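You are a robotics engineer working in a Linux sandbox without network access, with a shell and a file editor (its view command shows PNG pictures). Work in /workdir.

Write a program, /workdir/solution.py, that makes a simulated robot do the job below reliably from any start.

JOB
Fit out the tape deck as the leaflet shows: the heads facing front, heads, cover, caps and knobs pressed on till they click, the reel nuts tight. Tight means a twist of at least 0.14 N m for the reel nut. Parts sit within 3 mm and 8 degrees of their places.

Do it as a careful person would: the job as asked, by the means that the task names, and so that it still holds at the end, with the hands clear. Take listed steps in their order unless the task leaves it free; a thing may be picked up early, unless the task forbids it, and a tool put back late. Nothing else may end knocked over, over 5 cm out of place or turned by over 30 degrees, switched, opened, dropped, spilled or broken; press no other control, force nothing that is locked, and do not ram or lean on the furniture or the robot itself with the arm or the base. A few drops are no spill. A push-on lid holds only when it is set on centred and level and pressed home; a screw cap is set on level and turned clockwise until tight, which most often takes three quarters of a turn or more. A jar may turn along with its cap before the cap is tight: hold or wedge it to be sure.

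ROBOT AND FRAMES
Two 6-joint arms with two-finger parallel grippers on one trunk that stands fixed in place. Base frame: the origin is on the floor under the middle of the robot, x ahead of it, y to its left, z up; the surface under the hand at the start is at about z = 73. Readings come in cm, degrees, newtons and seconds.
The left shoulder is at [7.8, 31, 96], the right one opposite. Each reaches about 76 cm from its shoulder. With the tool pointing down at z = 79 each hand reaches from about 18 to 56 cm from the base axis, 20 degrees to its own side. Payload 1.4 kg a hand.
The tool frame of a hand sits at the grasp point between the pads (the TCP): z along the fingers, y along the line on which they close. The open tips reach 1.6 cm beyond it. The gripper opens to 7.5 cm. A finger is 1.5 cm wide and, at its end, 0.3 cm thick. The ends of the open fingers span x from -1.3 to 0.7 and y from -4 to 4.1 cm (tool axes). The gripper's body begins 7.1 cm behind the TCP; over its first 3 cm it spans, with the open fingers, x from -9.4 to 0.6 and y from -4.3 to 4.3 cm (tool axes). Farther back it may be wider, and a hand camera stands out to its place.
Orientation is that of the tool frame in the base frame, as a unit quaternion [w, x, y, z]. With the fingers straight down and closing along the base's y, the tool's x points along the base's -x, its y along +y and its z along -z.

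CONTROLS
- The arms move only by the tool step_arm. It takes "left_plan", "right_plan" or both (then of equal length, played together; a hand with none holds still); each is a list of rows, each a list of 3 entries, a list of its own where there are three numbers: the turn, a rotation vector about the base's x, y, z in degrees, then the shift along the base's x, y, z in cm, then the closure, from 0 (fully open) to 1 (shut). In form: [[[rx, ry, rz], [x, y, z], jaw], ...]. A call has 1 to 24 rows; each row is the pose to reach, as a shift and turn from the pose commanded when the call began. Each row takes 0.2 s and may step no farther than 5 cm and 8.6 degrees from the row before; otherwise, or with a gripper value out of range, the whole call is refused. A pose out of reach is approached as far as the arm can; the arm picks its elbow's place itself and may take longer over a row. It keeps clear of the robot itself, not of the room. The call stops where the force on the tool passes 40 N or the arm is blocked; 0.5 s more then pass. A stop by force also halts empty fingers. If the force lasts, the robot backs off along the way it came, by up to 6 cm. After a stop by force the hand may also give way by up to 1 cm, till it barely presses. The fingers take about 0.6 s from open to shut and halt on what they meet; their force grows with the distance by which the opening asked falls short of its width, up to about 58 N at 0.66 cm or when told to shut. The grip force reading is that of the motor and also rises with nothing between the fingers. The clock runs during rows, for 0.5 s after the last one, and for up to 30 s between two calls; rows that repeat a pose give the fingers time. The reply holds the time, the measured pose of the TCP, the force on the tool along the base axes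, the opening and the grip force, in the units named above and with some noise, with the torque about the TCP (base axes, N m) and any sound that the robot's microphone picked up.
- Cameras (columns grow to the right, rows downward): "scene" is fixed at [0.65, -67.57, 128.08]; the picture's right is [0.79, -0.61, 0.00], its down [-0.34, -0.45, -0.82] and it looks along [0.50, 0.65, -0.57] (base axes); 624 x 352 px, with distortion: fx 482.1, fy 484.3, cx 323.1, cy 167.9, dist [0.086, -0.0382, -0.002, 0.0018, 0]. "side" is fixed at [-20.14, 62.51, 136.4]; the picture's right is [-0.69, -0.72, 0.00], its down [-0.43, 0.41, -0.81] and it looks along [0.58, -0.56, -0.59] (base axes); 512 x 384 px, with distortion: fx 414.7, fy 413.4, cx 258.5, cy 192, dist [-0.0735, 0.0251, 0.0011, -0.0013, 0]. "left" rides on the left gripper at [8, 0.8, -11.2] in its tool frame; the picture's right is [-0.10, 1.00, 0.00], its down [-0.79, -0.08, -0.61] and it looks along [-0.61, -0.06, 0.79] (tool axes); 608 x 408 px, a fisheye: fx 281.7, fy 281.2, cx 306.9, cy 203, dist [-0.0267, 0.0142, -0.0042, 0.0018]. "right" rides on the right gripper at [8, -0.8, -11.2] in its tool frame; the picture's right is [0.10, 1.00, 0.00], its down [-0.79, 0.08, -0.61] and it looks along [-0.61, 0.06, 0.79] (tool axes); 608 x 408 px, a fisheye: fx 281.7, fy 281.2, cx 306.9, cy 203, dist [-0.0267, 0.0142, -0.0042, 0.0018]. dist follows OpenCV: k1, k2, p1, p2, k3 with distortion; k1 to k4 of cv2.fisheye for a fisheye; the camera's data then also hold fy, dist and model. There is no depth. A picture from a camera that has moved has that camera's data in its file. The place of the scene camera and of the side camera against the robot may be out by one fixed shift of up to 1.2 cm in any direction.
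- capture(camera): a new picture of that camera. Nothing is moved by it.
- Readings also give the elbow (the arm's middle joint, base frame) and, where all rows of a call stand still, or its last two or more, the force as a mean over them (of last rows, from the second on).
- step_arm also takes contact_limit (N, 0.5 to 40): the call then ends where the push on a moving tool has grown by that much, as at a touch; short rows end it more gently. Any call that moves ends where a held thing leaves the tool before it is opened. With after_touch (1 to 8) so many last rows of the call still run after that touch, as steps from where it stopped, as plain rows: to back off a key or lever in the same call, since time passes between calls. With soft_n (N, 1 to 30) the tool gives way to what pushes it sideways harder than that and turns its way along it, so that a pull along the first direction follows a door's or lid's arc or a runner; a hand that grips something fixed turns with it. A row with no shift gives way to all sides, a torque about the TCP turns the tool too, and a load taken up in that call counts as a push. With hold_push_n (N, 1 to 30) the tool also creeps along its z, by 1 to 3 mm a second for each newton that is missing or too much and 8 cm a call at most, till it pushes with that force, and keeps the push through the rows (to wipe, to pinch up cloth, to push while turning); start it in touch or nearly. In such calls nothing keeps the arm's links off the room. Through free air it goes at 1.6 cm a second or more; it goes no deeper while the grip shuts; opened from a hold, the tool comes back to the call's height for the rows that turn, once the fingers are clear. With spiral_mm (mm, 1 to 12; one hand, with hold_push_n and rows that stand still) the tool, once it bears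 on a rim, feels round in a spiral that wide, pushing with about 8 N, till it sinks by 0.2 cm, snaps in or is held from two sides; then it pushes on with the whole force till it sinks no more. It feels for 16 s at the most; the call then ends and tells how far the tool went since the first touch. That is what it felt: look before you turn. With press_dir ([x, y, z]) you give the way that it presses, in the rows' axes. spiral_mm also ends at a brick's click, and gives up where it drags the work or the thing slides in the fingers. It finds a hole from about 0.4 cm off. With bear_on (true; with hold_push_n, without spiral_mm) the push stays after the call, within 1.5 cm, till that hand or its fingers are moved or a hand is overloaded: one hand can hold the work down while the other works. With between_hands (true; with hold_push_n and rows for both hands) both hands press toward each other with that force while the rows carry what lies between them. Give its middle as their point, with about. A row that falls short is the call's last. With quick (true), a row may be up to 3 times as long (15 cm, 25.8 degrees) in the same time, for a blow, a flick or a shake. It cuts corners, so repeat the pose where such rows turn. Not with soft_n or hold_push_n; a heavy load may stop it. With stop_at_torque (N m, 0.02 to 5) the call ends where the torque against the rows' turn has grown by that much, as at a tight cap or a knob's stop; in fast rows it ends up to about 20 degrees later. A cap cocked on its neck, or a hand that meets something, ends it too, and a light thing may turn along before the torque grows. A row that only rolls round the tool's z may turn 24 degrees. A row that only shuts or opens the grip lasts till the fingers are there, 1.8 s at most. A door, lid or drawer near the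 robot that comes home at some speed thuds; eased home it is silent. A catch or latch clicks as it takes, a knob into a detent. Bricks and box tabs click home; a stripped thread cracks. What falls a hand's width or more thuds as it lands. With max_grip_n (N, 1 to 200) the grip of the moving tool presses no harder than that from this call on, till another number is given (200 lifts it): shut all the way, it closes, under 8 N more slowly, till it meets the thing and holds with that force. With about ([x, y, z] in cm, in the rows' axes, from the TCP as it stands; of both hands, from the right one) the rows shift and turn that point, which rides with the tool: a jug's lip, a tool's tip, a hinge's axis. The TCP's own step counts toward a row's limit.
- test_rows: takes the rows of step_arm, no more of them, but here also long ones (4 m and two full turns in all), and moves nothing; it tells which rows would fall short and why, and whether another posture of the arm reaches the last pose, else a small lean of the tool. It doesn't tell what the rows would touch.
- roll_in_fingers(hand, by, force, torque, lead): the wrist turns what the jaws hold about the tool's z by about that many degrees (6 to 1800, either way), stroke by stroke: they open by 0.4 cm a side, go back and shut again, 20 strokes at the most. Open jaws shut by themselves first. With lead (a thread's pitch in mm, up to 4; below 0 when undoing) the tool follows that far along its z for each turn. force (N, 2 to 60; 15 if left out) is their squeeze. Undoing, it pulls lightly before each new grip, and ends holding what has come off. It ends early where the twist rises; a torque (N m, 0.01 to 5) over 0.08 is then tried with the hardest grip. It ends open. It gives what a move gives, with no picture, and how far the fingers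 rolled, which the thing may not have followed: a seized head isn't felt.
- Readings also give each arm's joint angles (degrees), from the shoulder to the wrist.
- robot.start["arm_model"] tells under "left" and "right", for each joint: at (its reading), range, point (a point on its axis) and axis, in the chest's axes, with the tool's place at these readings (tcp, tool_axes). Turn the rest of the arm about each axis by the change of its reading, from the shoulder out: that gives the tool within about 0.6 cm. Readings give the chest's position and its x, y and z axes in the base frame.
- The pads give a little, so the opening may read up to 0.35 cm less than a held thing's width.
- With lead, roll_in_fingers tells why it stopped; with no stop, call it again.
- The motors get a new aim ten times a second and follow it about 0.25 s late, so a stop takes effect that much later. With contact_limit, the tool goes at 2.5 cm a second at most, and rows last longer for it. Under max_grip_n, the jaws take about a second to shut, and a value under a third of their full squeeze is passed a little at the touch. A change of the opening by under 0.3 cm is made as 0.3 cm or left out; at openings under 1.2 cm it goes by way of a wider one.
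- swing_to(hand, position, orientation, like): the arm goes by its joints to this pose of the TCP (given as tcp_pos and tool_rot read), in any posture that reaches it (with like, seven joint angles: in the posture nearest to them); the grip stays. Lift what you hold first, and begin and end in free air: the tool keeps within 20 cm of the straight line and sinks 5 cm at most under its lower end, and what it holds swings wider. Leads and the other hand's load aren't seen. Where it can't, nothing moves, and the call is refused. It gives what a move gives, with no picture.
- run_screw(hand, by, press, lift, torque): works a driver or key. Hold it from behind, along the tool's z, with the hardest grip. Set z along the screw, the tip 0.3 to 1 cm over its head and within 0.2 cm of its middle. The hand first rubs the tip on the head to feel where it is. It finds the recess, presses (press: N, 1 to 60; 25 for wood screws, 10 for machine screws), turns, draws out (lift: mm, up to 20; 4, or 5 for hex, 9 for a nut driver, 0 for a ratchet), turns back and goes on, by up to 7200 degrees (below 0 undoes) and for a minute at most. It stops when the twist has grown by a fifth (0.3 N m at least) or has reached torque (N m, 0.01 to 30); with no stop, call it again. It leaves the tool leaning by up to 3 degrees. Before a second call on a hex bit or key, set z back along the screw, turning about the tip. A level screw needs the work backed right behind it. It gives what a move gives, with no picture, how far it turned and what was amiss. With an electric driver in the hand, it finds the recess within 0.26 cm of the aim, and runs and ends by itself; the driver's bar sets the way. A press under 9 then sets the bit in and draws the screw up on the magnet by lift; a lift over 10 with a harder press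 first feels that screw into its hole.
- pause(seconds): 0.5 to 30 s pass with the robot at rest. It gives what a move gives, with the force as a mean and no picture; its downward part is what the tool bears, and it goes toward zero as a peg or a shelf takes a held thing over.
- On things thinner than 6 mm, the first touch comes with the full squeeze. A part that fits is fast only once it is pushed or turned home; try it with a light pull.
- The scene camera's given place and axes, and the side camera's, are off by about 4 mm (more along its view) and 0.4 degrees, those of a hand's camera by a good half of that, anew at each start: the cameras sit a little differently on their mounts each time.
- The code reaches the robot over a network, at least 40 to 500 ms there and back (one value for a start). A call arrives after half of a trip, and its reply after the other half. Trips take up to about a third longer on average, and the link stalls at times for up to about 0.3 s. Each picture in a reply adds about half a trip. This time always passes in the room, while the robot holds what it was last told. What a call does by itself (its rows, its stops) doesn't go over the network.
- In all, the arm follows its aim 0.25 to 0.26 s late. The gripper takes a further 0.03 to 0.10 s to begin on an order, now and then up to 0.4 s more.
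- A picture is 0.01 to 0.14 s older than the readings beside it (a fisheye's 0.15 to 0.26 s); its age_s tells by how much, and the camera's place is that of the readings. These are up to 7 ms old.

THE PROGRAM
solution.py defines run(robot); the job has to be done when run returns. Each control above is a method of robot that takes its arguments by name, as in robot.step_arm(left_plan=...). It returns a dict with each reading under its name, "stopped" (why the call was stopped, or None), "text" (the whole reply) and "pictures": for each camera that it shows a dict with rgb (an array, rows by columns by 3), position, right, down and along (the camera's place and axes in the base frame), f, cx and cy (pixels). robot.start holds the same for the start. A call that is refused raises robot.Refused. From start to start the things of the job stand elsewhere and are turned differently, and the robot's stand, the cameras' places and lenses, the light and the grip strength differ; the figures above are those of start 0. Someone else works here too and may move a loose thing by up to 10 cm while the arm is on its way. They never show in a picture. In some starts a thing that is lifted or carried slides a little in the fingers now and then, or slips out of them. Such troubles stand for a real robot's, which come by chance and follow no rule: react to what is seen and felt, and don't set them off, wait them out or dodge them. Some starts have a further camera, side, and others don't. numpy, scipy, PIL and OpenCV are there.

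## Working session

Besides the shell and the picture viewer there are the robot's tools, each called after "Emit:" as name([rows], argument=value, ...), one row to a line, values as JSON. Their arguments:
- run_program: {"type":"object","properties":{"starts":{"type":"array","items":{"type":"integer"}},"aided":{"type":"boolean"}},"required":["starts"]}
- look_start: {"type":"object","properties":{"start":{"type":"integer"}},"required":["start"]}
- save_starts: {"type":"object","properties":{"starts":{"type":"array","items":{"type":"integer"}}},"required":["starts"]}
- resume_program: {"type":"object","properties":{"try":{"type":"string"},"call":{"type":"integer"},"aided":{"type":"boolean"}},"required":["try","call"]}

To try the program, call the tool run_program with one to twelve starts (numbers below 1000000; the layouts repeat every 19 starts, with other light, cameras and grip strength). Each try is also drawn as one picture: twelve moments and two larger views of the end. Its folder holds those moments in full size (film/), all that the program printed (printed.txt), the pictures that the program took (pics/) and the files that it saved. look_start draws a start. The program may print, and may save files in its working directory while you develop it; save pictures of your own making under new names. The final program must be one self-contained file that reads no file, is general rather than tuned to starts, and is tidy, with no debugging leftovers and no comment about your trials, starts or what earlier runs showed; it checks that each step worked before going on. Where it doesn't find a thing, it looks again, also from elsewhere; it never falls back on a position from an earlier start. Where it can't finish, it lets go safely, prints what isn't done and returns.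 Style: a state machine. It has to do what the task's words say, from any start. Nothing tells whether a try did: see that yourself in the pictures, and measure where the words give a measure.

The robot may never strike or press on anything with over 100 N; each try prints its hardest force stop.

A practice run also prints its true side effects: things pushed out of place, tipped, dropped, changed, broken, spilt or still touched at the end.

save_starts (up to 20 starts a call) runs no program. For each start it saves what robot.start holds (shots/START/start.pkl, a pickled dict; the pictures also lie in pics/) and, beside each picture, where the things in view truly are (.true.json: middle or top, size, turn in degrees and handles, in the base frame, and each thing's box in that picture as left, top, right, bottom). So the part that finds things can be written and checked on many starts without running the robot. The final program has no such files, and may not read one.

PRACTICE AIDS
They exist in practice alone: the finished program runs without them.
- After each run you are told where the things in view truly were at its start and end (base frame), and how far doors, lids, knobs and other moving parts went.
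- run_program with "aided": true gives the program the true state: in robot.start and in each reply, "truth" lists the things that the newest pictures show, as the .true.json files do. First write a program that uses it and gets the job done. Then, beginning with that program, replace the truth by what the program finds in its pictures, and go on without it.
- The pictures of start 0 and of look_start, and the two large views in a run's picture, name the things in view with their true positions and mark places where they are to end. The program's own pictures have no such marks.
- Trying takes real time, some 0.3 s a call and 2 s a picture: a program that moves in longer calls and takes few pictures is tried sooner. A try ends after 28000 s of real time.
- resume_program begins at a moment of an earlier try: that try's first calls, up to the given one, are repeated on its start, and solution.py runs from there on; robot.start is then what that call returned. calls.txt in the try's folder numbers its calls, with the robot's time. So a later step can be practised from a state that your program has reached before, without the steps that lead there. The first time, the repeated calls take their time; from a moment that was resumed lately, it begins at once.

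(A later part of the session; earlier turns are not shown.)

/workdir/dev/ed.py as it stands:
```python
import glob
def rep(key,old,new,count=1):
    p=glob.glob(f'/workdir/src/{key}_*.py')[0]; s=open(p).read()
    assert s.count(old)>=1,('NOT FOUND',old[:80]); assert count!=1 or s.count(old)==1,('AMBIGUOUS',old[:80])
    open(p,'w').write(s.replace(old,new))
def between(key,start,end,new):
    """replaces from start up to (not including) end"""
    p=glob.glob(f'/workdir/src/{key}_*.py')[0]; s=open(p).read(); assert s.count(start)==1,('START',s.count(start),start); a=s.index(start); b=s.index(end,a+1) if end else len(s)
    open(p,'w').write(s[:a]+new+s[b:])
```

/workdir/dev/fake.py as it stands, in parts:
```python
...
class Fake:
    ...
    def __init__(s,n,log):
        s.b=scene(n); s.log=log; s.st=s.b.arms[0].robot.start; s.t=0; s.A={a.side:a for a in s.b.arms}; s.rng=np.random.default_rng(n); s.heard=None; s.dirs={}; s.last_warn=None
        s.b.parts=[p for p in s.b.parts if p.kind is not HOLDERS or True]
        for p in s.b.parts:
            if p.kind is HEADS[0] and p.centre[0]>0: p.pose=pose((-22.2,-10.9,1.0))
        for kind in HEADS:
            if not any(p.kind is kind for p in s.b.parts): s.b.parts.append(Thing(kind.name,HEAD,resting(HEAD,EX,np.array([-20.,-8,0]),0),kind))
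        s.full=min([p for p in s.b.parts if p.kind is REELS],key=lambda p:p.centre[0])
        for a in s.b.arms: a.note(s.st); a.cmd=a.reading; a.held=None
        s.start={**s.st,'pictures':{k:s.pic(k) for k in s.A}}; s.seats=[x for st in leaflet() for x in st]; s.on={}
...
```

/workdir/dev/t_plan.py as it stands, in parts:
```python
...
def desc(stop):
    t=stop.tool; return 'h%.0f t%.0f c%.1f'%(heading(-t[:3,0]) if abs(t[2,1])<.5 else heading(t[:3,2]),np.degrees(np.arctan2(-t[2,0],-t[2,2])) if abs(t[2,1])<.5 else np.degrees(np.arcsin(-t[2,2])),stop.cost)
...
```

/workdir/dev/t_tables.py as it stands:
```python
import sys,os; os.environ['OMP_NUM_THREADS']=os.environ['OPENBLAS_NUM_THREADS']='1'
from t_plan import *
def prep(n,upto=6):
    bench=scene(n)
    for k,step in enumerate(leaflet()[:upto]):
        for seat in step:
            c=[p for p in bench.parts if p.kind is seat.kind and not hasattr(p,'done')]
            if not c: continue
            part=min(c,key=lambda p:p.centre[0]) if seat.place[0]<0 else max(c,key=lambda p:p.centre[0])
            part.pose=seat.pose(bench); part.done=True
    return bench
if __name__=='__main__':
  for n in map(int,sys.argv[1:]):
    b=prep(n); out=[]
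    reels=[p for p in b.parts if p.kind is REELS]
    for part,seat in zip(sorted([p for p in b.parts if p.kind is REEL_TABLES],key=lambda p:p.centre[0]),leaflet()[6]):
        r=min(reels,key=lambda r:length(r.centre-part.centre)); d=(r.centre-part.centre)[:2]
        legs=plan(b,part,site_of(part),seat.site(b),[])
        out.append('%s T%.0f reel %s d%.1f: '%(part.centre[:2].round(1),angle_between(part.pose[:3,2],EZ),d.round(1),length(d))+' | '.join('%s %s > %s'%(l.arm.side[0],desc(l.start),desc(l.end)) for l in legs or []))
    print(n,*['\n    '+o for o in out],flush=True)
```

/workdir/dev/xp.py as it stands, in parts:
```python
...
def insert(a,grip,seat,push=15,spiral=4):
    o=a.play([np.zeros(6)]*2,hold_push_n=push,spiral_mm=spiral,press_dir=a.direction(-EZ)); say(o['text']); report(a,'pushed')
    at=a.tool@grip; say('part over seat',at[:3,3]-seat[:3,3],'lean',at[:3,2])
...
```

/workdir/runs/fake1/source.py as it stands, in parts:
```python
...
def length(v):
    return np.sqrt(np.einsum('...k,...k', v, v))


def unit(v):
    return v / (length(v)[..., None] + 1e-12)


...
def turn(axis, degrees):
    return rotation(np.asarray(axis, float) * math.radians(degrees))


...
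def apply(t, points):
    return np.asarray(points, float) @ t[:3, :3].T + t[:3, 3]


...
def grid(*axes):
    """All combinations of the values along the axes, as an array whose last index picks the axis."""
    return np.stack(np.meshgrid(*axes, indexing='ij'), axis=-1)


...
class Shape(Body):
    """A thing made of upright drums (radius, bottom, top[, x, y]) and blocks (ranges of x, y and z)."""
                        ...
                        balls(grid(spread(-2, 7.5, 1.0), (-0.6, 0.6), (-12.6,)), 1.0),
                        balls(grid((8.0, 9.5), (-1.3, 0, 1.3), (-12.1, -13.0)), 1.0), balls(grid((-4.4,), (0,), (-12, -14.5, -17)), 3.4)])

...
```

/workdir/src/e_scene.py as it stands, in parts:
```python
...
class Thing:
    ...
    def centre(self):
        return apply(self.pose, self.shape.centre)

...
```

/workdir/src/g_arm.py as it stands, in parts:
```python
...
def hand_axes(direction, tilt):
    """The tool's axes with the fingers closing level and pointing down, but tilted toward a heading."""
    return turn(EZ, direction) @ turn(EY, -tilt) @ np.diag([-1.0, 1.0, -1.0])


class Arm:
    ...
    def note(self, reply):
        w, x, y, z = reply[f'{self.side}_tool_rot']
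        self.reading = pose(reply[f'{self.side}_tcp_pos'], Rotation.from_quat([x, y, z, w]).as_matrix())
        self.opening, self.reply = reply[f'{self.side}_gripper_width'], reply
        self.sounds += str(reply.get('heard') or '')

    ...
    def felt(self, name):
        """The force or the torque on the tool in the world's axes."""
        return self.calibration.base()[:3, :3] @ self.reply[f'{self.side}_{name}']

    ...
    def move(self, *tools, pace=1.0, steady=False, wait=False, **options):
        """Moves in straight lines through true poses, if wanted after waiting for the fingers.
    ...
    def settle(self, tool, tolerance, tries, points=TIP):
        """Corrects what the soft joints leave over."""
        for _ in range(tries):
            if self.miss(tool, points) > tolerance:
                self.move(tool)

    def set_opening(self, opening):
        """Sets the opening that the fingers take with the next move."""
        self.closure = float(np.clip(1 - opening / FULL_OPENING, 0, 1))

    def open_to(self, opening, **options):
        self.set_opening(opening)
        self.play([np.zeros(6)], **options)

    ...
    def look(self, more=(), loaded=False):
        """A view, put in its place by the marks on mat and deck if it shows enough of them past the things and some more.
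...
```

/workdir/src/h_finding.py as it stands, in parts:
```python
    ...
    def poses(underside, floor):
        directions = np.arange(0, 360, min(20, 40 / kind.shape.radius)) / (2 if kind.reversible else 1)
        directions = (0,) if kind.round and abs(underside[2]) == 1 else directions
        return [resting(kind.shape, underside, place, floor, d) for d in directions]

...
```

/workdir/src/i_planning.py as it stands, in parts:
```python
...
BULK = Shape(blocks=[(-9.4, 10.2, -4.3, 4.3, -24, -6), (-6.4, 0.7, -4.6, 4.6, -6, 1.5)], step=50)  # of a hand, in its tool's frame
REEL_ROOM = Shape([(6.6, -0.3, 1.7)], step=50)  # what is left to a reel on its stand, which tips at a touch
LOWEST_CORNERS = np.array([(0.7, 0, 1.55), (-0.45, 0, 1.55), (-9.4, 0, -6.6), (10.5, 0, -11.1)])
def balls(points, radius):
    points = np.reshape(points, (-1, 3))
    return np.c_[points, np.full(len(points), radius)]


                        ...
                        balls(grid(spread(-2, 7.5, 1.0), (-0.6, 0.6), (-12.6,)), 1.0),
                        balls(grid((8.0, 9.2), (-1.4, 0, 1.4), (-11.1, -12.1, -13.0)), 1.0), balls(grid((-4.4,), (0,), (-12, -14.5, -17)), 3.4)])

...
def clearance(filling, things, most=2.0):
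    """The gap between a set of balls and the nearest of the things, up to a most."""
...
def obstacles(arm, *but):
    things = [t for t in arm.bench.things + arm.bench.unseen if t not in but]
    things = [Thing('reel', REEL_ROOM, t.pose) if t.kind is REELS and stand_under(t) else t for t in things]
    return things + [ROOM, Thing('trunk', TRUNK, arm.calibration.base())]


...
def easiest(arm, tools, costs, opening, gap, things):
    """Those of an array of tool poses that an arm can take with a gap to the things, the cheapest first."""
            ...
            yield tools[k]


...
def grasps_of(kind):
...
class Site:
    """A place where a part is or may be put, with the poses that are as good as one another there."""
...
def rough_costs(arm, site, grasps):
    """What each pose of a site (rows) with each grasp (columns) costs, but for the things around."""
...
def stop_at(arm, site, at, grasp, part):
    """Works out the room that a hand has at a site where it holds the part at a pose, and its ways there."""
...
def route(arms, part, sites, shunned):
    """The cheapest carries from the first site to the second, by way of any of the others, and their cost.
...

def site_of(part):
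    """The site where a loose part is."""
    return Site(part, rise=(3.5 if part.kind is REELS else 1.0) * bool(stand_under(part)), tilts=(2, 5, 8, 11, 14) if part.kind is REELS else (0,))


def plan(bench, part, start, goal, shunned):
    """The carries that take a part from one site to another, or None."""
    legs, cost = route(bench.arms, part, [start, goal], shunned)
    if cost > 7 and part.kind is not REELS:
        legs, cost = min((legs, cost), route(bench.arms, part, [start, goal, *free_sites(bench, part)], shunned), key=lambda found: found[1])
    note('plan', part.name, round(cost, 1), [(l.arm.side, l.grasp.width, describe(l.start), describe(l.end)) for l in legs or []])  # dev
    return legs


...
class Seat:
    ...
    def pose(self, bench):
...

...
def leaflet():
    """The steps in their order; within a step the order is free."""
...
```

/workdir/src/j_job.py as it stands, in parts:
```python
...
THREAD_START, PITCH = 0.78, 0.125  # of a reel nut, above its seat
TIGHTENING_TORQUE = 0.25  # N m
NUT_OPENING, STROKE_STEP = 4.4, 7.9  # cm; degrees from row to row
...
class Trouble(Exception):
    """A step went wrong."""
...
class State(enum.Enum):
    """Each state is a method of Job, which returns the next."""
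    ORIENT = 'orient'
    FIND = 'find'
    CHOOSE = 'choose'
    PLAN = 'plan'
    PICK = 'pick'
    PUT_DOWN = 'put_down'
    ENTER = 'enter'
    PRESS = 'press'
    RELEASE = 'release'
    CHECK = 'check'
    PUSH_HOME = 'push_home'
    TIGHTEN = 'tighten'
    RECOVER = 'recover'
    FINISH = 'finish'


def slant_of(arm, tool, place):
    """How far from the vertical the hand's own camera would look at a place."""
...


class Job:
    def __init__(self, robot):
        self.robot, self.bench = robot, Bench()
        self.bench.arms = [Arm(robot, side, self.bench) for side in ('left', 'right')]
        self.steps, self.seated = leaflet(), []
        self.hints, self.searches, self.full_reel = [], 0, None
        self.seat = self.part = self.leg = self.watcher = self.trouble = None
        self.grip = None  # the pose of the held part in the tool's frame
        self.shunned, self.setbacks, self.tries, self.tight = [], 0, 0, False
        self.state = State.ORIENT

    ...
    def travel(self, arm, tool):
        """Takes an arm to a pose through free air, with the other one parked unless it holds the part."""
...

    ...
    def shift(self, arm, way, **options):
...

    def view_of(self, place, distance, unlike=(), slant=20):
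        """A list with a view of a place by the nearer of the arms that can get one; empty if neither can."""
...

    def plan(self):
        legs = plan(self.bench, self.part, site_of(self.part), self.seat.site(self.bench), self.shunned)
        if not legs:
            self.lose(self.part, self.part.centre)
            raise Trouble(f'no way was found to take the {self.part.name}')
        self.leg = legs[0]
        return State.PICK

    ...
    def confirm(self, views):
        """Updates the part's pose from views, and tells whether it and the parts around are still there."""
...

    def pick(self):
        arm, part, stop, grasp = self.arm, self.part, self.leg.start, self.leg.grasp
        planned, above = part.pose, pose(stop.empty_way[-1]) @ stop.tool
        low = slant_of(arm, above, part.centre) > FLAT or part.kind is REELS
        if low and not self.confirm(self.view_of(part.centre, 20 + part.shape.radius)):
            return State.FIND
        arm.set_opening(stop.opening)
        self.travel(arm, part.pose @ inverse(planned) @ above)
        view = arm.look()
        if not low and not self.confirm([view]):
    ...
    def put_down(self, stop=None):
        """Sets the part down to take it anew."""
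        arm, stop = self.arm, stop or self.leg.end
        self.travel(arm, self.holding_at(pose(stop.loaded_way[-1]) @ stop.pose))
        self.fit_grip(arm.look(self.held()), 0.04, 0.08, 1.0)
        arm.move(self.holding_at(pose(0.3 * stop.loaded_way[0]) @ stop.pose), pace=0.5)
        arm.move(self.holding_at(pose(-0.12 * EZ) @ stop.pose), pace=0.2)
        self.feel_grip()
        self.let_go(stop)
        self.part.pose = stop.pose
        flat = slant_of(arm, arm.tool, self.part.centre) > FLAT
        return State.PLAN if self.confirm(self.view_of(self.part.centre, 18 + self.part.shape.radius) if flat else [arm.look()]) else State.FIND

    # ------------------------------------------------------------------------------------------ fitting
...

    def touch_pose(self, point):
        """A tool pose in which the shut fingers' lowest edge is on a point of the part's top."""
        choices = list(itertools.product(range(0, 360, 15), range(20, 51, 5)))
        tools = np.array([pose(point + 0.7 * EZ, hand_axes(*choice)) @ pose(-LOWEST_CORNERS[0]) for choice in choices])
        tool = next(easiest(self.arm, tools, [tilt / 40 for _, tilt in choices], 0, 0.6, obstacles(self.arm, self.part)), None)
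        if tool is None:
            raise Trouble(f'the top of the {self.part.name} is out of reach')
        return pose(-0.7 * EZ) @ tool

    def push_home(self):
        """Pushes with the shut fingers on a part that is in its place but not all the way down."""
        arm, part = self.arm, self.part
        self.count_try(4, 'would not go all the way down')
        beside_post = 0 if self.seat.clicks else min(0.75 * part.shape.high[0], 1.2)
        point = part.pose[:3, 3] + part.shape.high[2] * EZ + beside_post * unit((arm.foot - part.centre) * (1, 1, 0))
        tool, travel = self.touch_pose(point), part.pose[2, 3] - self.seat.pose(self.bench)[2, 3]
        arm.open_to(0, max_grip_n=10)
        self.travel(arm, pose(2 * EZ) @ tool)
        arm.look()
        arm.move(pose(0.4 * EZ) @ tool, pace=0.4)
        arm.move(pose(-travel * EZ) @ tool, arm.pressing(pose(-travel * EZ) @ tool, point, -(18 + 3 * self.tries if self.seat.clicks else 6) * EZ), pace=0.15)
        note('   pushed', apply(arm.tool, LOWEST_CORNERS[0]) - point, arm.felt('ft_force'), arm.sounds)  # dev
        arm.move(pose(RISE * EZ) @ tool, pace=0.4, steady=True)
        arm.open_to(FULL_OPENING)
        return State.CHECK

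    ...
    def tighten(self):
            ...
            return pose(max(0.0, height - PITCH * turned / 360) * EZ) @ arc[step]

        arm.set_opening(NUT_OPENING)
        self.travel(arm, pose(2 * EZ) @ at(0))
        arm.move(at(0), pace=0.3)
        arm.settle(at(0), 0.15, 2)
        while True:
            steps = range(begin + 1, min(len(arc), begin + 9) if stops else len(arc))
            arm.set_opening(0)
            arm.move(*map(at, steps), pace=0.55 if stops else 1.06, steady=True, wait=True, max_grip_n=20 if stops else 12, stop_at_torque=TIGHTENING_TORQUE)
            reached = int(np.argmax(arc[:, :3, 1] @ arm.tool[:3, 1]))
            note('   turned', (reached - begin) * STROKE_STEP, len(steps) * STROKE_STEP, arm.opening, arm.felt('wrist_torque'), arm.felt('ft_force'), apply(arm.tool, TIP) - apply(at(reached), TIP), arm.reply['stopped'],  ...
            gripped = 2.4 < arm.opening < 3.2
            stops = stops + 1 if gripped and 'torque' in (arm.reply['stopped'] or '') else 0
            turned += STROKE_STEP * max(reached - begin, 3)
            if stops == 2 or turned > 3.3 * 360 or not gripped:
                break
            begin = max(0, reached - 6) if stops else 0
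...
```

```bash
cd /workdir; python - <<'E'
import sys; sys.path.insert(0,'dev')
from ed import *
rep('i','''balls(grid((8.0, 9.2), (-1.4, 0, 1.4), (-11.1, -12.1, -13.0)), 1.0), balls''','''balls(grid((8.0, 9.5), (-1.3, 0, 1.3), (-12.1, -13.0)), 1.0), balls''')
rep('i','REEL_ROOM = Shape([(6.6, -0.3, 1.7)]','REEL_ROOM = Shape([(6.6, -0.3, 1.9)]')
rep('i','''def site_of(part):''','''def roomy(arm, part):
    """Whether the fingers of an arm find room about a part that stands on the mat, and above it."""
    site, grasps = site_of(part), grasps_of(part.kind)
    costs = rough_costs(arm, site, grasps) + [g.cost for g in grasps]
    choices = zip(*np.unravel_index(np.argsort(costs, axis=None)[:60], costs.shape))
    return any(costs[v, g] < 3 and stop_at(arm, site, site.poses[v], grasps[g], part).cost < 1.0 for v, g in choices)


def site_of(part):''')
E
cat > /tmp/t.py <<'E'
import sys; sys.path.insert(0,'/workdir/dev')
from t_tables import *
for n in map(int,sys.argv[1:]):
    b=prep(n)
    for part,seat in zip(sorted([p for p in b.parts if p.kind is REEL_TABLES],key=lambda p:p.centre[0]),leaflet()[6]):
        t0=time.time(); legs,cost=route(b.arms,part,[site_of(part),seat.site(b)],[]); t1=time.time()-t0
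        if legs and legs[0].start.cost<0.7: continue
        r=min([p for p in b.parts if p.kind is REELS],key=lambda r:length(r.centre-part.centre)); d=(part.centre-r.centre)*(1,1,0)
        print(n,part.centre[:2].round(1),'d%.1f'%length(d),'%.1f'%cost,legs and desc(legs[0].start),'%.1fs'%t1)
        for ang in (0,-30,30,-60,60):
            sh=(12-length(d))*turn(EZ,ang)@unit(d)/math.cos(math.radians(min(abs(ang),45))); at=pose(sh)@part.pose
            gap=clearance(balls(apply(at,part.shape.skin)+.2*EZ,0),[t for t in b.things if t is not part and t.kind is not REELS])
            t0=time.time(); legs,cost=route(b.arms,part,[Site(Thing(part.name,part.shape,at,part.kind)),seat.site(b)],[])
            print('     ',ang,sh[:2].round(1),'gap %.1f'%gap,'%.1f'%cost,legs and desc(legs[0].start),'%.1fs'%(time.time()-t0),flush=True)
E
export OMP_NUM_THREADS=1 OPENBLAS_NUM_THREADS=1; (timeout 500 python /tmp/t.py 0 1 2 3 4 5 6 8 9 > /tmp/a1.txt 2>&1 & timeout 500 python /tmp/t.py 7 10 11 12 13 14 15 16 17 18 > /tmp/b1.txt 2>&1; wait); cat /tmp/a1.txt /tmp/b1.txt
```

```text
1 [-26.8  10.2] d8.9 5.4 h32 t20 c2.0 2.0s
      0 [3.  0.8] gap 2.0 2.8 h107 t20 c0.2 0.1s
      -30 [ 3.4 -1. ] gap 2.0 2.7 h92 t20 c0.1 0.1s
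      30 [2.6 2.5] gap 2.0 3.0 h107 t30 c0.2 0.1s
      -60 [ 3.  -3.1] gap 0.5 2.8 h92 t20 c0.3 0.1s
      60 [1.2 4.2] gap 2.0 5.5 h77 t30 c2.6 1.1s
2 [27.  12.9] d9.8 5.6 h148 t30 c1.4 1.5s
      0 [-1.9  1.1] gap 2.0 3.7 h103 t30 c0.8 0.4s
      -30 [-1.2  2.2] gap 2.0 5.3 h88 t30 c2.3 1.0s
      30 [-2.5  0. ] gap 2.0 3.4 h118 t30 c0.4 0.5s
      -60 [0.  3.1] gap 2.0 9.8 h88 t30 c5.7 1.1s
      60 [-2.7 -1.5] gap 2.0 2.9 h133 t30 c0.1 0.3s
3 [-23.5  10. ] d12.1 4.1 h88 t40 c0.8 0.3s
      0 [-0.1 -0. ] gap 2.0 4.4 h103 t40 c1.1 0.5s
      -30 [-0.1  0.1] gap 2.0 4.3 h103 t40 c1.0 0.4s
      30 [-0.1 -0.1] gap 2.0 4.5 h88 t40 c0.8 0.6s
      -60 [-0.1  0.1] gap 2.0 4.5 h103 t40 c1.1 0.5s
      60 [-0.1 -0.2] gap 2.0 4.1 h88 t40 c0.8 0.3s
4 [-26.2  12. ] d10.1 10.8 h138 t40 c5.6 0.8s
      0 [1.7 0.8] gap 2.0 5.0 h108 t40 c1.7 0.8s
      -30 [ 2.2 -0.3] gap 2.0 4.9 h108 t30 c0.5 1.1s
      30 [1.3 1.8] gap 2.0 4.6 h108 t40 c0.8 0.7s
      -60 [ 2.2 -1.6] gap 2.0 3.4 h108 t30 c0.3 0.1s
      60 [0.3 2.7] gap 2.0 10.5 h63 t40 c4.7 0.9s
4 [23.5 10. ] d12.1 4.2 h92 t40 c0.9 0.4s
      0 [ 0.1 -0. ] gap 2.0 4.7 h77 t40 c1.4 0.6s
      -30 [ 0.1 -0.1] gap 2.0 4.6 h92 t40 c1.0 0.5s
      30 [0.1 0. ] gap 2.0 4.7 h77 t40 c1.3 0.6s
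      -60 [ 0.1 -0.1] gap 2.0 4.4 h92 t40 c1.1 0.6s
      60 [0.1 0.1] gap 2.0 4.8 h77 t40 c1.4 0.7s
5 [25.9 10.3] d9.8 10.3 h42 t40 c5.5 1.2s
      0 [-2.1  0.5] gap 2.0 3.7 h72 t30 c0.5 0.3s
      -30 [-1.8  1.7] gap 2.0 4.8 h72 t30 c0.5 0.8s
      30 [-2.4 -0.7] gap 2.0 3.0 h87 t30 c0.2 0.1s
      -60 [-0.9  2.9] gap 2.0 5.5 h72 t40 c1.8 0.9s
      60 [-2.1 -2.2] gap 1.5 3.1 h87 t30 c0.3 0.1s
9 [24.7 10.1] d11.0 4.1 h73 t40 c0.8 0.5s
      0 [-1.   0.2] gap 2.0 3.8 h73 t30 c0.6 0.3s
      -30 [-0.9  0.8] gap 2.0 4.1 h73 t30 c0.4 0.4s
      30 [-1.1 -0.4] gap 2.0 3.4 h88 t30 c0.4 0.2s
      -60 [-0.5  1.3] gap 2.0 5.0 h73 t40 c1.7 1.0s
      60 [-0.9 -1.1] gap 2.0 3.3 h88 t30 c0.5 0.2s
7 [-26.8   8.9] d8.7 inf None 0.5s
      0 [3.2 0.4] gap 2.0 4.0 h88 t40 c0.6 0.2s
      -30 [ 3.4 -1.5] gap 0.8 3.6 h88 t40 c0.3 0.1s
      30 [3.  2.2] gap 2.0 4.4 h103 t40 c0.6 0.5s
      -60 [ 2.7 -3.7] gap -0.5 3.8 h88 t40 c0.5 0.2s
      60 [1.9 4.2] gap 2.0 9.2 h103 t50 c4.1 1.0s
7 [26.2 11.6] d10.0 10.7 h32 t40 c5.5 0.9s
      0 [-1.9  0.7] gap 2.0 3.4 h62 t30 c0.1 0.3s
      -30 [-1.5  1.8] gap 2.0 5.0 h77 t30 c0.8 0.7s
      30 [-2.3 -0.4] gap 2.0 3.2 h77 t30 c0.3 0.1s
      -60 [-0.4  2.9] gap 2.0 10.0 h62 t40 c5.5 0.3s
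      60 [-2.3 -1.8] gap 2.0 3.0 h77 t30 c0.2 0.1s
15 [24.1  9.2] d11.3 5.0 h87 t50 c0.8 0.5s
      0 [-0.7  0.1] gap 2.0 4.1 h87 t40 c0.4 0.2s
      -30 [-0.6  0.5] gap 2.0 4.0 h87 t40 c0.3 0.1s
      30 [-0.7 -0.3] gap 2.0 4.1 h87 t40 c0.4 0.2s
      -60 [-0.4  0.9] gap 2.0 4.4 h87 t40 c0.7 0.3s
      60 [-0.6 -0.8] gap 1.7 4.1 h87 t40 c0.6 0.1s
16 [25.1 12.2] d11.2 6.3 h72 t40 c1.9 0.8s
      0 [-0.7  0.3] gap 2.0 5.8 h72 t40 c2.4 0.6s
      -30 [-0.6  0.7] gap 2.0 4.8 h72 t40 c1.3 0.3s
      30 [-0.9 -0.1] gap 2.0 7.8 h72 t40 c4.5 0.7s
      -60 [-0.2  1.1] gap 2.0 5.1 h72 t40 c1.3 0.7s
      60 [-0.9 -0.7] gap 2.0 5.9 h72 t30 c0.5 1.1s
17 [-25.8  10.7] d10.0 inf None 0.7s
      0 [1.9 0.6] gap 2.0 7.8 h92 t40 c2.4 0.8s
      -30 [ 2.2 -0.6] gap 2.0 4.5 h92 t40 c0.8 0.5s
      30 [1.6 1.7] gap 2.0 inf None 0.5s
      -60 [ 2. -2.] gap 2.0 3.9 h92 t40 c0.5 0.1s
      60 [0.7 2.8] gap 2.0 7.9 h107 t50 c2.4 0.5s
```

```bash
cd /workdir; python - <<'E'
import sys; sys.path.insert(0,'dev')
from ed import *
between('i','def roomy(arm, part):','def site_of(part):','')
rep('i','''def plan(bench, part, start, goal, shunned):''','''def pull_for(bench, part, goal):
    """The shift along the mat that best frees an upright part which stands too near a reel to be taken well; else None."""
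    def carries(shift):
        return route(bench.arms, part, [Site(Thing(part.name, part.shape, pose(shift) @ part.pose, part.kind)), goal], [])

    away = min([(part.centre - t.centre) * (1, 1, 0) for t in bench.parts if t.kind is REELS], key=length, default=99 * EX)
    if length(away) > 11.5 or part.pose[2, 2] < 0.99:
        return None
    legs, cost = carries(0 * EX)
    if legs and legs[0].start.cost < 1.2:
        return None
    skin, things = apply(part.pose, part.shape.skin) + 0.2 * EZ, [t for t in bench.things if t is not part]
    shifts = [far * turn(EZ, angle) @ unit(away) for angle in range(-60, 61, 30) for far in (2.3, 3.5)]
    shifts = [shift for shift in shifts if clearance(balls(skin + np.array([[0.5 * shift], [shift]]), 0), things) > 0.7]
    return min([(cost - 1, None)] + [(carries(shift)[1] + 0.1 * length(shift), shift) for shift in shifts], key=first)[1]


def touch_pose(arm, part, point, pull=0 * EX):
    """A tool pose in which the shut fingers' lowest edge is on a point of a part's top, with room for a pull; or None."""
    choices, things = list(itertools.product(range(0, 360, 15), range(20, 51, 5))), obstacles(arm, part)
    tools = np.array([pose(point + 0.4 * EZ, hand_axes(*choice)) @ pose(-LOWEST_CORNERS[0]) for choice in choices])
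    for tool in easiest(arm, tools, [tilt / 40 for _, tilt in choices], 0, 0.5, things):
        if list(easiest(arm, (pose(pull) @ tool)[None], 0, 0, 0.5, things)):
            return pose(-0.4 * EZ) @ tool
    return None


def plan(bench, part, start, goal, shunned):''')
between('j','    def touch_pose(self, point):','    def push_home(self):','''    def hover_over(self, arm, point, pull=0 * EX):
        """Brings the shut fingers over a point of the part's top, and returns the tool's pose that touches it."""
        tool = touch_pose(arm, self.part, point, pull)
        if tool is None:
            raise Trouble(f'the top of the {self.part.name} is out of reach')
        arm.open_to(0, max_grip_n=10)
        self.travel(arm, pose(RISE * EZ) @ tool)
        return tool

''')
rep('j','''        tool, travel = self.touch_pose(point), part.pose[2, 3] - self.seat.pose(self.bench)[2, 3]
        arm.open_to(0, max_grip_n=10)
        self.travel(arm, pose(2 * EZ) @ tool)
''','''        tool, travel = self.hover_over(arm, point), part.pose[2, 3] - self.seat.pose(self.bench)[2, 3]
''')
rep('j','''    def plan(self):
        legs = plan(self.bench, self.part, site_of(self.part), self.seat.site(self.bench), self.shunned)
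''','''    def plan(self):
        goal = self.seat.site(self.bench)
        self.pull = pull_for(self.bench, self.part, goal) if self.part.kind is REEL_TABLES and self.tries < 2 else None
        if self.pull is not None:
            return State.DRAG
        legs = plan(self.bench, self.part, site_of(self.part), goal, self.shunned)
''')
rep('j','''    def pick(self):
''','''    def still_there(self, arm):
        """Like confirm, with a look from where an arm is unless that is too flat."""
        flat = slant_of(arm, arm.tool, self.part.centre) > FLAT
        return self.confirm(self.view_of(self.part.centre, 18 + self.part.shape.radius) if flat else [arm.look()])

    def drag(self):
        """Draws a reel table out from beside a reel, with a corner of the shut fingers in its bore."""
        part, before, self.tries = self.part, self.part.centre, self.tries + 1
        arm = min(self.bench.arms, key=lambda a: length(a.foot - before))
        tool = self.hover_over(arm, apply(part.pose, part.shape.high[2] * EZ), self.pull)
        if not self.confirm([arm.look()]):
            return State.FIND
        tool = pose((part.centre - before) * (1, 1, 0)) @ tool
        arm.move(pose(0.5 * EZ) @ tool, pace=0.4)
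        arm.settle(pose(0.5 * EZ) @ tool, 0.12, 2)
        arm.move(pose(-0.6 * EZ) @ tool, pose(self.pull - 0.6 * EZ) @ tool, pace=0.15)
        note('   dragged', self.pull, apply(arm.tool, LOWEST_CORNERS[0]) - apply(tool, LOWEST_CORNERS[0]), arm.felt('ft_force'), arm.sounds)  # dev
        part.pose = pose((arm.tool - tool)[:3, 3] * (1, 1, 0)) @ part.pose
        self.shift(arm, [RISE * EZ], pace=0.4)
        return State.PLAN if self.still_there(arm) else State.FIND

    def pick(self):
''')
rep('j','''        flat = slant_of(arm, arm.tool, self.part.centre) > FLAT
        return State.PLAN if self.confirm(self.view_of(self.part.centre, 18 + self.part.shape.radius) if flat else [arm.look()]) else State.FIND
''','''        return State.PLAN if self.still_there(arm) else State.FIND
''')
rep('j',"    PICK = 'pick'\n","    DRAG = 'drag'\n    PICK = 'pick'\n")
rep('j',"self.seat = self.part = self.leg = self.watcher = self.trouble = None","self.seat = self.part = self.leg = self.pull = self.watcher = self.trouble = None")
E
sed -n 60,140p dev/fake.py
```

```text
                if th.kind is REELS: col[r<2.16]*=1.3; col[(abs(r-4.2)<.8)&(np.sin(3*np.arctan2(L[:,1],L[:,0]))>.7)]=rgb_of(TAPE[0]) if th is s.full else 30
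            C[k]=col*shade
        im=cv2.GaussianBlur(C.reshape(408,608,3).astype('f4'),(0,0),.7)+s.rng.normal(0,1.5,(408,608,1)); p['rgb']=im.clip(0,255).astype('u1')
        c=a.reading@inverse(TP.toolp(s.st,side))@camera_pose(p); p.update(position=c[:3,3],right=c[:3,0],down=c[:3,1],along=c[:3,2]); return p
    def reply(s,stopped=None,text='',pictures={}):
        o=dict(stopped=stopped,text=text,time=s.t,pictures=pictures)
        if s.heard: o['heard'],s.heard=s.heard,None
        for k,a in s.A.items():
            q=Rotation.from_matrix(a.reading[:3,:3]).as_quat(); o.update({k+'_tcp_pos':list(a.reading[:3,3]),k+'_tool_rot':[q[3],*q[:3]],k+'_gripper_width':a.opening,k+'_ft_force':[0,0,0.],k+'_wrist_torque':[0,0,0.]})
        return o
    def capture(s,camera): s.t+=.5; return s.reply(pictures={camera:s.pic(camera)})
    def seat_of(s,p,reach):
        for x in s.seats:
            if x.kind is p.kind and x not in [v for k,v in s.on.items() if k is not p]:
                o=apply(inverse(x.pose(s.b))@p.pose,p.shape.low[2]*EZ)-p.shape.low[2]*EZ
                if length(o[:2])<reach and o[2]<x.entry+.3: return x,o
        return None,None
    def contact(s,a):
        """how far the hand is held above its command"""
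        if a.held:
            p=a.held[0]; x,o=s.seat_of(p,1.)
            if x:
                if o[2]>x.entry: s.on.pop(p,None)
                elif length(o[:2])<(.5 if p.shape is HEAD else .13): s.on[p]=x
                floor=x.entry if p not in s.on else getattr(p,'thread',THREAD_START) if p.kind is NUTS else .2*(x.clicks and not getattr(p,'snapped',0))
                if p in s.on and x.clicks and floor-o[2]>.7 and not getattr(p,'snapped',0): p.snapped=1; s.heard='snap'; floor=0
                return floor-o[2]
            sk=apply(p.pose,p.shape.skin); return (floor_heights(sk,s.b.deck)-sk[:,2]).max()
        if a.opening<.5:
            tip=apply(a.tool,LOWEST_CORNERS[0])
            for p,x in s.on.items():
                d=tip-p.pose[:3,3]
                if length(d[:2])<p.shape.high[0] and d[2]<p.shape.high[2]:
                    if p.kind is NUTS: s.turn_nut(p,(heading(d)-getattr(p,'ang',heading(d))+180)%360-180); p.ang=heading(d)
                    return p.shape.high[2]-d[2]
        return 0
    def turn_nut(s,p,deg):
        p.thread=getattr(p,'thread',THREAD_START)+deg/360*PITCH; tight=p.thread<0; p.thread=max(0,p.thread); p.pose=pose(p.thread*EZ)@s.on[p].pose(s.b); return tight
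    def step_arm(s,left_plan=None,right_plan=None,stop_at_torque=None,max_grip_n=None):
        a,plan_=(s.A['left'],left_plan) if left_plan else (s.A['right'],right_plan); c0=a.cmd; prev=np.zeros(6); s.t+=.8; text=''
        if len(plan_)>24: raise s.Refused('rows')
        R=np.array([r[0]+r[1] for r in plan_]); dR=np.diff(np.vstack([np.zeros(6),R]),axis=0)
        if length(dR[:,:3]).max()>8.6 or length(dR[:,3:]).max()>5: raise s.Refused('step too long')
        for rot,sh,jaw in plan_:
            s.t+=.2; want=moved(c0,sh,np.radians(rot)); q,room=a.calibration.kinematics.solve(want)
            if room[0]<-.3 and np.degrees(np.minimum(q[0]-a.calibration.kinematics.limits[:,0],a.calibration.kinematics.limits[:,1]-q[0])).min()<-.3 or room[0]<-9: s.log('FAKE out of reach',a.side,np.degrees(q[0])); text='out of reach'; continue
            before=a.tool; a.cmd=a.reading=want
            if a.held and a.held[0].kind is NUTS and a.held[0] in s.on and hasattr(a.held[0],'thread'):
                if s.turn_nut(a.held[0],np.degrees(difference(a.tool,before)[5])) and stop_at_torque: return s.reply('torque')
            else:
                if a.held: a.held[0].pose=a.tool@a.held[1]
                up=max(0,s.contact(a)); a.reading=a.calibration.reading(pose(up*EZ)@a.tool) if up else want
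                if a.held: a.held[0].pose=a.tool@a.held[1]
            w=(1-jaw)*7.5
            if a.held and w>a.opening+.2:
                p=a.held[0]; a.held=None
                if p in s.on: p.pose=pose(EZ*(getattr(p,'thread',THREAD_START) if p.kind is NUTS else 0))@s.on[p].pose(s.b)
                s.log('FAKE released',p.name,p in s.on)
            if not a.held:
                for p in s.b.parts if w<a.opening-.2 else []:
                    t=inverse(a.tool)@p.pose; sk=apply(t,p.shape.skin); k=(abs(sk[:,0]+.3)<1.3)&(sk[:,2]<1.6)&(sk[:,2]>-2)
                    if p.kind not in(None,HOLDERS) and k.any() and abs(sk[k,1]).max()<a.opening/2+.1:
                        k|=p.kind is not REELS; y0,y1=sk[k,1].min(),sk[k,1].max()
                        if y1-y0>w:
                            g=moved(t,-EY*(y0+y1)/2); a.held=p,g; w=y1-y0-.1; s.log('FAKE gripped',p.name,(y0+y1)/2)
                            if p.kind is NUTS and p in s.on: p.thread=getattr(p,'thread',THREAD_START)
                a.opening=w
            F=arm_balls(a,a.calibration.kinematics.solve(a.reading)[0][0],a.opening); mine=a.held and a.held[0]
            for th in obstacles(a,mine)+other_hand(a):
                g=clearance(F,[th],.1)
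                if mine and th.name!='stand' and not s.seat_of(mine,1.)[0] and th.name!='holder': g=min(g,clearance(balls(apply(mine.pose,mine.shape.skin),0),[th],.1)+.1)
                if g<-.12 and s.last_warn!=(th.name,round(g,1)): s.log('FAKE TOUCH',a.side,th.name,g); s.last_warn=th.name,round(g,1)
        return s.reply(text=text)
if __name__=='__main__':
    import runner
    n=int(sys.argv[1]); os.makedirs(f'/workdir/runs/fake{n}',exist_ok=True); os.chdir(f'/workdir/runs/fake{n}')
    f=Fake(n,lambda *a:sys.modules['sol'].note(*a))
    runner.main(f,eval('lambda s:'+sys.argv[2]) if len(sys.argv)>2 else None,1500); print('robot time',f.t)
```

```bash
cd /workdir; python - <<'E'
import sys; sys.path.insert(0,'dev')
from ed import *
p='dev/fake.py'; s=open(p).read()
s=s.replace("""            for p,x in s.on.items():
                d=tip""","""            for p in s.b.parts:
                d=tip-p.pose[:3,3]
                if p.kind is REEL_TABLES and p not in s.on and length(d[:2])<1.2 and d[2]<1.45: p.pose=pose((d[0],d[1],0))@p.pose; return 1.3-d[2]
            for p,x in s.on.items():
                d=tip""")
open(p,'w').write(s)
rep('j','max_grip_n=20 if stops else 12, stop_at_torque=TIGHTENING_TORQUE)','max_grip_n=grip, stop_at_torque=torque)')
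rep('j','''            arm.set_opening(0)
            arm.move(*map(at, steps)''','''            grip, torque = TIGHTENING[stops]
            arm.set_opening(0)
            arm.move(*map(at, steps)''')
rep('j','TIGHTENING_TORQUE = 0.25  # N m','TIGHTENING = [(20, 0.25), (30, 0.35)]  # grip (N) and torque (N m) to run a nut down, and to make sure of it')
E
export OMP_NUM_THREADS=1 OPENBLAS_NUM_THREADS=1; cd dev; (timeout 300 python blind.py 's[6:7]' 1 1 2 4 5 > /tmp/a1.txt 2>&1 & timeout 300 python blind.py 's[6:7]' 1 7 16 17 > /tmp/b1.txt 2>&1; wait); cat /tmp/a1.txt /tmp/b1.txt; cd ..; grep -h -E "dragged|^plan" runs/blind{1,2,4,5,7,16,17}/log.txt | cut -c1-150; awk '/PLAN knob 2/{f=1} f' runs/017_start159/log.txt | grep -v -E "look .* True|swing" | head -75 | sed 's/  */ /g' | cut -c1-150
```

```text
1 The tape deck is fitted out.
   robot 54 real 10 
   FAKE TOUCH left reel table -0.19
2 The tape deck is fitted out.
   robot 52 real 18 
   FAKE TOUCH right reel table -0.25
4 The tape deck is fitted out.
   robot 52 real 10 
   FAKE TOUCH left reel table -0.28
5 The tape deck is fitted out.
   robot 51 real 9 
   FAKE TOUCH right reel table -0.21
7 The tape deck is fitted out.
   robot 56 real 13
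16 The tape deck is fitted out.
   robot 52 real 6 
   FAKE TOUCH right reel table -0.25
17 The tape deck is fitted out.
   robot 53 real 9 
   FAKE TOUCH left reel table -0.29
   dragged [2.4 -2.5 .00] [2.4 -2.5 -.30] [.00 .00 .00] 
plan reel table 2.70 ((left 5.40 h152 t20 c0.0 [-24.   8.] h75 t20 c0.0 ))
plan reel table 3.00 ((right 5.40 h150 t30 c0.0 [31. -5.] h120 t30 c0.0 ))
plan reel table 2.80 ((left 5.40 h28 t10 c0.1 [-24.  10.] h75 t10 c0.0 ))
   dragged [-2.0 -1.1 .00] [-2.0 -1.1 -.30] [.00 .00 .00] 
plan reel table 2.90 ((right 5.40 h148 t30 c0.0 [25. 12.] h120 t30 c0.0 ))
   dragged [2.8 -2.1 .00] [2.8 -2.1 -.30] [.00 .00 .00] 
plan reel table 3.20 ((left 5.40 h93 t30 c0.3 [-23.  10.] h75 t30 c0.0 ))
plan reel table 4.20 ((right 5.40 h92 t40 c0.9 [24. 10.] h120 t40 c0.0 ))
plan reel table 3.60 ((left 5.40 h91 t30 c0.4 [-23.  10.] h60 t30 c0.1 ))
   dragged [-2.4 -2.5 .00] [-2.4 -2.5 -.30] [.00 .00 .00] 
plan reel table 3.00 ((right 5.40 h87 t30 c0.1 [23.  8.] h105 t30 c0.0 ))
   dragged [3.2 -1.4 .00] [3.2 -1.4 -.30] [.00 .00 .00] 
plan reel table 3.40 ((left 5.40 h88 t40 c0.1 [-24.   8.] h60 t40 c0.0 ))
   dragged [-2.3 -.35 .00] [-2.3 -.35 -.30] [.00 .00 .00] 
plan reel table 3.20 ((right 5.40 h77 t30 c0.3 [24. 11.] h105 t30 c0.0 ))
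plan reel table 3.70 ((left 5.40 h93 t40 c0.6 [-23.  10.] h75 t40 c0.0 ))
   dragged [-2.1 .87 .00] [-2.1 .87 -.30] [.00 .00 .00] 
plan reel table 3.70 ((right 5.40 h117 t40 c0.1 [23. 13.] h105 t40 c0.0 ))
   dragged [2.5 -2.4 .00] [2.5 -2.4 -.30] [.00 .00 .00] 
plan reel table 4.00 ((left 5.40 h92 t40 c0.4 [-23.   8.] h75 t40 c0.0 ))
plan reel table 5.00 ((right 5.40 h88 t40 c0.6 [24. 10.] h120 t40 c0.1 ))
 554 == PLAN knob 2 t 821.00
 554 plan knob 2.70 ((left 2.18 h90 t20 c0.0 [-40. -11.] h60 t20 c0.0 ))
 554 == PICK knob 2 t 821.00
 556 track [-.03 -.09 -.01] [.00 .00 .00] 1.35
 558 down [.04 .03 -.06] [-1.0 -.63 2.0] None
 559 shut 2.10 2.18 [-.01 .02 -.06]
 560 grip [.01 .00 .00] -0.24 [.36]
 561 == ENTER knob 2 t 831.50
 563 grip [-.00 .00 -.01] -0.00 [.31]
 565 hover [-.13 -.05 1.3] [-.26 .24 .29]
 566 hover [-.04 .08 1.4] [.06 .07 .15]
 567 hover [-.03 .09 1.4] [.06 .07 .15]
 568 hover [-.05 -.04 1.3] [-.01 .22 .05]
 569 peck [-.04 -.01 .94] 1.10 [1.4 .96 13.8] 
 570 held True [.04 -.07 .06] [-.37 .05 .00] [.16]
 572 pitched 0.30 0.00 [-.04 .00 .01]
 572 grip [.00 .00 .01] 0.14 [.14]
 574 hover [.02 .05 1.8] [-.10 -.12 -.01]
 575 peck [-.03 -.01 .97] 1.10 [.82 .52 15.8] 
 576 held True [-.04 .08 -.05] [.16 .06 .00] [.17]
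 578 pitched 0.34 0.00 [-.04 .00 .01]
 578 grip [-.00 .00 .01] -0.06 [.21]
 580 hover [-.03 -.06 1.6] [.09 -.05 -.11]
 581 peck [-.05 -.02 .92] 1.10 [-.28 -1.0 10.2] 
 582 held True [.07 -.04 .03] [-.15 .06 .00] [.18]
 583 watcher False
 584 pitched 0.33 0.00 [-.04 .00 .01]
 584 grip [.00 .00 .01] 0.10 [.17]
 586 hover [-.01 -.02 1.7] [.23 .02 .25]
 587 peck [-.03 .02 .91] 1.10 [-3.4 -4.6 9.4] 
 588 held True [.02 -.01 .01] [-.17 .10 .00] [.21]
 590 pitched 0.37 0.00 [-.04 .00 .01]
 590 grip [.00 .00 .01] 0.05 [.17]
 592 hover [-.12 -.02 1.5] [.12 -.33 -.00]
 593 peck [.09 -.05 .94] 1.10 [-2.6 -3.1 10.4] 
 594 held True [-.04 .05 -.03] [.02 .02 -.00] [.19]
 596 pitched 0.38 0.00 [-.04 .00 .01]
 596 grip [-.00 .00 .00] 0.06 [.23]
 598 hover [.23 -.09 1.6] [-.15 .00 .09]
 599 hover [.13 -.04 1.5] [-.09 .22 .13]
 600 peck [.08 .02 .87] 1.10 [-2.8 -3.6 15.4] 
 601 held True [-.03 -.00 .01] [.15 .05 -.00] [.20]
 603 pitched 0.34 0.00 [-.04 .00 .01]
 603 grip [-.00 .00 .00] -0.04 [.22]
 605 hover [-.12 -.05 1.6] [-.21 .03 -.03]
 606 hover [-.07 .00 1.3] [-.32 .06 -.04]
 607 hover [-.04 .23 1.3] [.14 .05 .01]
 608 hover [.03 .17 1.3] [.15 .07 -.10]
 609 peck [-.02 .14 1.00] 1.10 [1.5 1.4 12.2] 
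 610 held True [-.03 -.02 .01] [.14 -.15 .00] [.18]
 612 pitched 0.35 0.00 [-.04 .00 .01]
 612 grip [-.00 -.00 .01] -0.10 [.23]
 614 hover [-.11 -.26 1.4] [-.18 .03 .17]
 615 hover [.05 -.06 1.5] [.04 -.03 .18]
 616 hover [.02 -.07 1.4] [.04 -.03 .18]
 617 peck [-.09 -.23 .93] 1.10 [.58 -1.2 16.6] 
 618 held True [.01 .01 .01] [-.01 .15 .00] [.22]
 620 pitched 0.30 0.00 [-.04 .00 .01]
 620 grip [-.00 .00 .01] -0.05 [.19]
 622 hover [.09 .12 1.9] [.16 -.24 .00]
 623 peck [.14 .07 .90] 1.10 [-3.7 -6.7 12.9] 
 624 held True [.06 -.02 .01] [-.13 .09 -.00] [.20]
 626 pitched 0.35 0.00 [-.04 .00 .01]
 626 grip [.00 .00 .01] 0.05 [.20]
 628 hover [.00 .07 1.8] [.09 -.26 -.11]
 629 hover [-.11 -.07 1.4] [.29 .03 -.04]
 630 peck [-.16 .02 .88] 1.10 [.72 .10 12.6] 
 631 held True [.02 -.00 .01] [-.27 .06 -.00] [.19]
 632 !! TROUBLE Trouble('the knob would not go into its place')
 632 == RECOVER knob 2 t 900.10
 635 grip [.00 .00 .03] -0.04 [.33]
 640 track [.07 -.03 .00] [.00 .00 .00] 1.37
 640 == PLAN knob 2 t 909.00
 640 plan knob 2.80 ((left 2.18 h90 t20 c0.0 [-39. -11.] h15 t20 c0.0 ))
 640 == PICK knob 2 t 909.00
```

```bash
cd /workdir; awk '$1>=640 && $1<=696' runs/017_start159/log.txt | grep -E "hover|peck|held|grip|height|lowered|press|plan|look" | sed 's/  */ /g' | cut -c1-150;  awk '$1>=530 && $1<=590' runs/017_start159/log.txt | grep -E "hover|peck|height|lowered|press|look" | sed 's/  */ /g' | cut -c1-150 | head -30; cat dev/crop.py; python dev/crop.py 017_start159 230 90 390 210 4 563 570 582 588 601 648
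```

```text
 640 look left True [85 95] [92 112] [.05 -.05 -.01]
 640 plan knob 2.80 ((left 2.18 h90 t20 c0.0 [-39. -11.] h15 t20 c0.0 ))
 642 look left True [80 93] [91 116] [-.02 .00 .04]
 647 grip [.03 -.00 .00] -0.43 [.44]
 650 look left True [87 87] [189 199] [.01 .06 .04]
 650 grip [-.00 .00 .01] -0.06 [.36]
 652 hover [.08 -.00 1.5] [.15 -.01 -.25]
 653 hover [-.04 -.08 1.2] [-.06 .12 -.11]
 654 hover [.18 .15 1.5] [.29 -.15 -.06]
 655 hover [-.05 -.09 1.2] [-.20 .18 .19]
 656 peck [-.08 -.14 .88] 1.10 [-2.9 -3.7 10.1] 
 657 look left True [78 78] [190 196] [.01 .00 .12]
 657 held True [-.02 .00 .09] [-.08 -.07 -.00] [.18]
 659 look left True [80 82] [192 197] [-.05 -.01 -.10]
 659 grip [-.00 -.00 -.01] -0.05 [.25]
 661 hover [.03 .06 1.8] [.39 -.16 .10]
 662 peck [-.02 .03 .40] 1.10 [-.42 -.05 2.3] 
 663 lowered [.01 .01 .05] [-3.6 -6.1 2.1] 
 664 press 14 [-.12 -.07 -.26] [-.55 .47 -.06] [-.19 1.4 15.9] snap None
 668 look left True [76 76] [202 207] [.07 -.07 -.00]
 668 height [.00 .00 -.07] [-.19 -.37 .00] 0.77
 668 plan knob 2.70 ((left 2.18 h90 t10 c0.0 [-41. -6.] h60 t10 c0.0 ))
 670 look left True [119 125] [87 95] [-.01 -.04 .04]
 670 plan knob 2.70 ((left 2.18 h90 t10 c0.0 [-40. -5.] h60 t10 c0.0 ))
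 672 look left True [92 96] [87 96] [-.07 -.00 .03]
 677 grip [.10 .00 .01] -0.06 [.48]
 680 look left True [114 119] [196 198] [.03 -.00 -.01]
 680 grip [.00 -.00 .02] -0.02 [.26]
 682 hover [.04 -.07 1.5] [-.06 .18 .04]
 683 hover [.01 -.00 1.3] [-.20 .11 .02]
 684 peck [.04 .03 .94] 1.10 [1.4 3.1 12.8] 
 685 look left True [97 117] [182 185] [-.08 .11 .15]
 685 held True [.04 .06 .00] [.06 .02 .00] [.28]
 687 look left True [117 120] [191 195] [-.08 .11 .05]
 687 grip [.01 -.00 .05] -0.03 [.26]
 689 hover [.04 -.03 1.7] [.29 -.08 -.08]
 690 peck [-.06 .01 .35] 1.10 [-1.2 -2.6 1.9] 
 691 lowered [-.02 .06 .09] [-1.4 -1.7 3.1] 
 692 press 14 [-.18 .00 -.26] [-.62 .50 .17] [-1.7 -3.0 16.1] snap None
 696 look left True [122 125] [184 189] [-.02 -.06 -.06]
 696 height [.00 .00 -.02] [.24 -.49 -.00] 1.04
 696 plan reel table 8.20 ((left 5.40 h107 t40 c4.8 [-27. 9.] h60 t40 c0.0 ))
 530 press 22 [.09 -.20 -.51] [-.57 -.17 -.01] [1.5 -2.2 24.0] snap None
 534 look right True [32 32] [177 186] [-.01 -.00 -.02]
 534 height [-.01 -.01 -.01] [-.20 .70 -.00] 1.18
 537 look left True [73 74] [91 112] [.06 -.01 .05]
 545 look left True [95 95] [179 189] [.04 .05 .07]
 547 hover [-.06 -.02 1.4] [-.32 -.03 -.23]
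 548 peck [.05 .05 .36] 1.10 [1.5 1.3 1.8] 
 549 lowered [.08 -.00 .04] [.30 .67 1.1] 
 550 press 14 [-.03 -.06 -.31] [-.05 .07 -.03] [-.10 .07 18.6] snap None
 554 look left True [87 96] [195 207] [-.07 .07 -.06]
 554 height [-.01 .00 -.04] [-.01 .32 -.00] 0.68
 556 look left True [98 107] [90 118] [-.02 -.03 -.01]
 563 look left True [109 111] [208 225] [.05 .05 .06]
 565 hover [-.13 -.05 1.3] [-.26 .24 .29]
 566 hover [-.04 .08 1.4] [.06 .07 .15]
 567 hover [-.03 .09 1.4] [.06 .07 .15]
 568 hover [-.05 -.04 1.3] [-.01 .22 .05]
 569 peck [-.04 -.01 .94] 1.10 [1.4 .96 13.8] 
 570 look left True [96 110] [197 199] [.04 .02 .09]
 572 look left True [110 112] [207 212] [.03 -.03 -.06]
 574 hover [.02 .05 1.8] [-.10 -.12 -.01]
 575 peck [-.03 -.01 .97] 1.10 [.82 .52 15.8] 
 576 look left True [92 109] [197 201] [.05 .06 .18]
 578 look left True [111 112] [208 210] [-.03 -.01 -.03]
 580 hover [-.03 -.06 1.6] [.09 -.05 -.11]
 581 peck [-.05 -.02 .92] 1.10 [-.28 -1.0 10.2] 
 582 look left True [94 111] [200 202] [.01 .10 .15]
 584 look left True [109 111] [208 210] [-.02 .05 .01]
 586 hover [-.01 -.02 1.7] [.23 .02 .25]
 587 peck [-.03 .02 .91] 1.10 [-3.4 -4.6 9.4] 
"""crop.py run x0 y0 x1 y1 scale calls... : montage of crops of captures into v/a.png"""
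import sys; sys.path.insert(0,'/workdir/dev')
import lib,numpy as np,cv2
c=lib.calls(sys.argv[1]); I=[]; x0,y0,x1,y1,s=map(int,sys.argv[2:7])
for n in sys.argv[7:]:
    n=int(n); im=np.asarray(lib.unpack(c[n][2])['pictures'][c[n][1]['camera']]['rgb'])[y0:y1,x0:x1,::-1].copy(); im=cv2.resize(im,None,fx=s,fy=s,interpolation=cv2.INTER_CUBIC); cv2.putText(im,str(n),(5,25),0,.8,(255,255,255),2); I.append(im)
w=2 if len(I)<=4 else 3
while len(I)%w: I.append(0*I[0])
cv2.imwrite('/workdir/v/a.png',np.vstack([np.hstack(I[k:k+w]) for k in range(0,len(I),w)]))Traceback (most recent call last):
  File "/workdir/dev/crop.py", line 6, in <module>
    n=int(n); im=np.asarray(lib.unpack(c[n][2])['pictures'][c[n][1]['camera']]['rgb'])[y0:y1,x0:x1,::-1].copy(); im=cv2.resize(im,None,fx=s,fy=s,interpolation=cv2.INTER_CUBIC); cv2.putText(im,str(n),(5,25),0,.8,(255,255,255),2); I.append(im)
                                                            ~~~~~~~^^^^^^^^^^
KeyError: 'camera'
```

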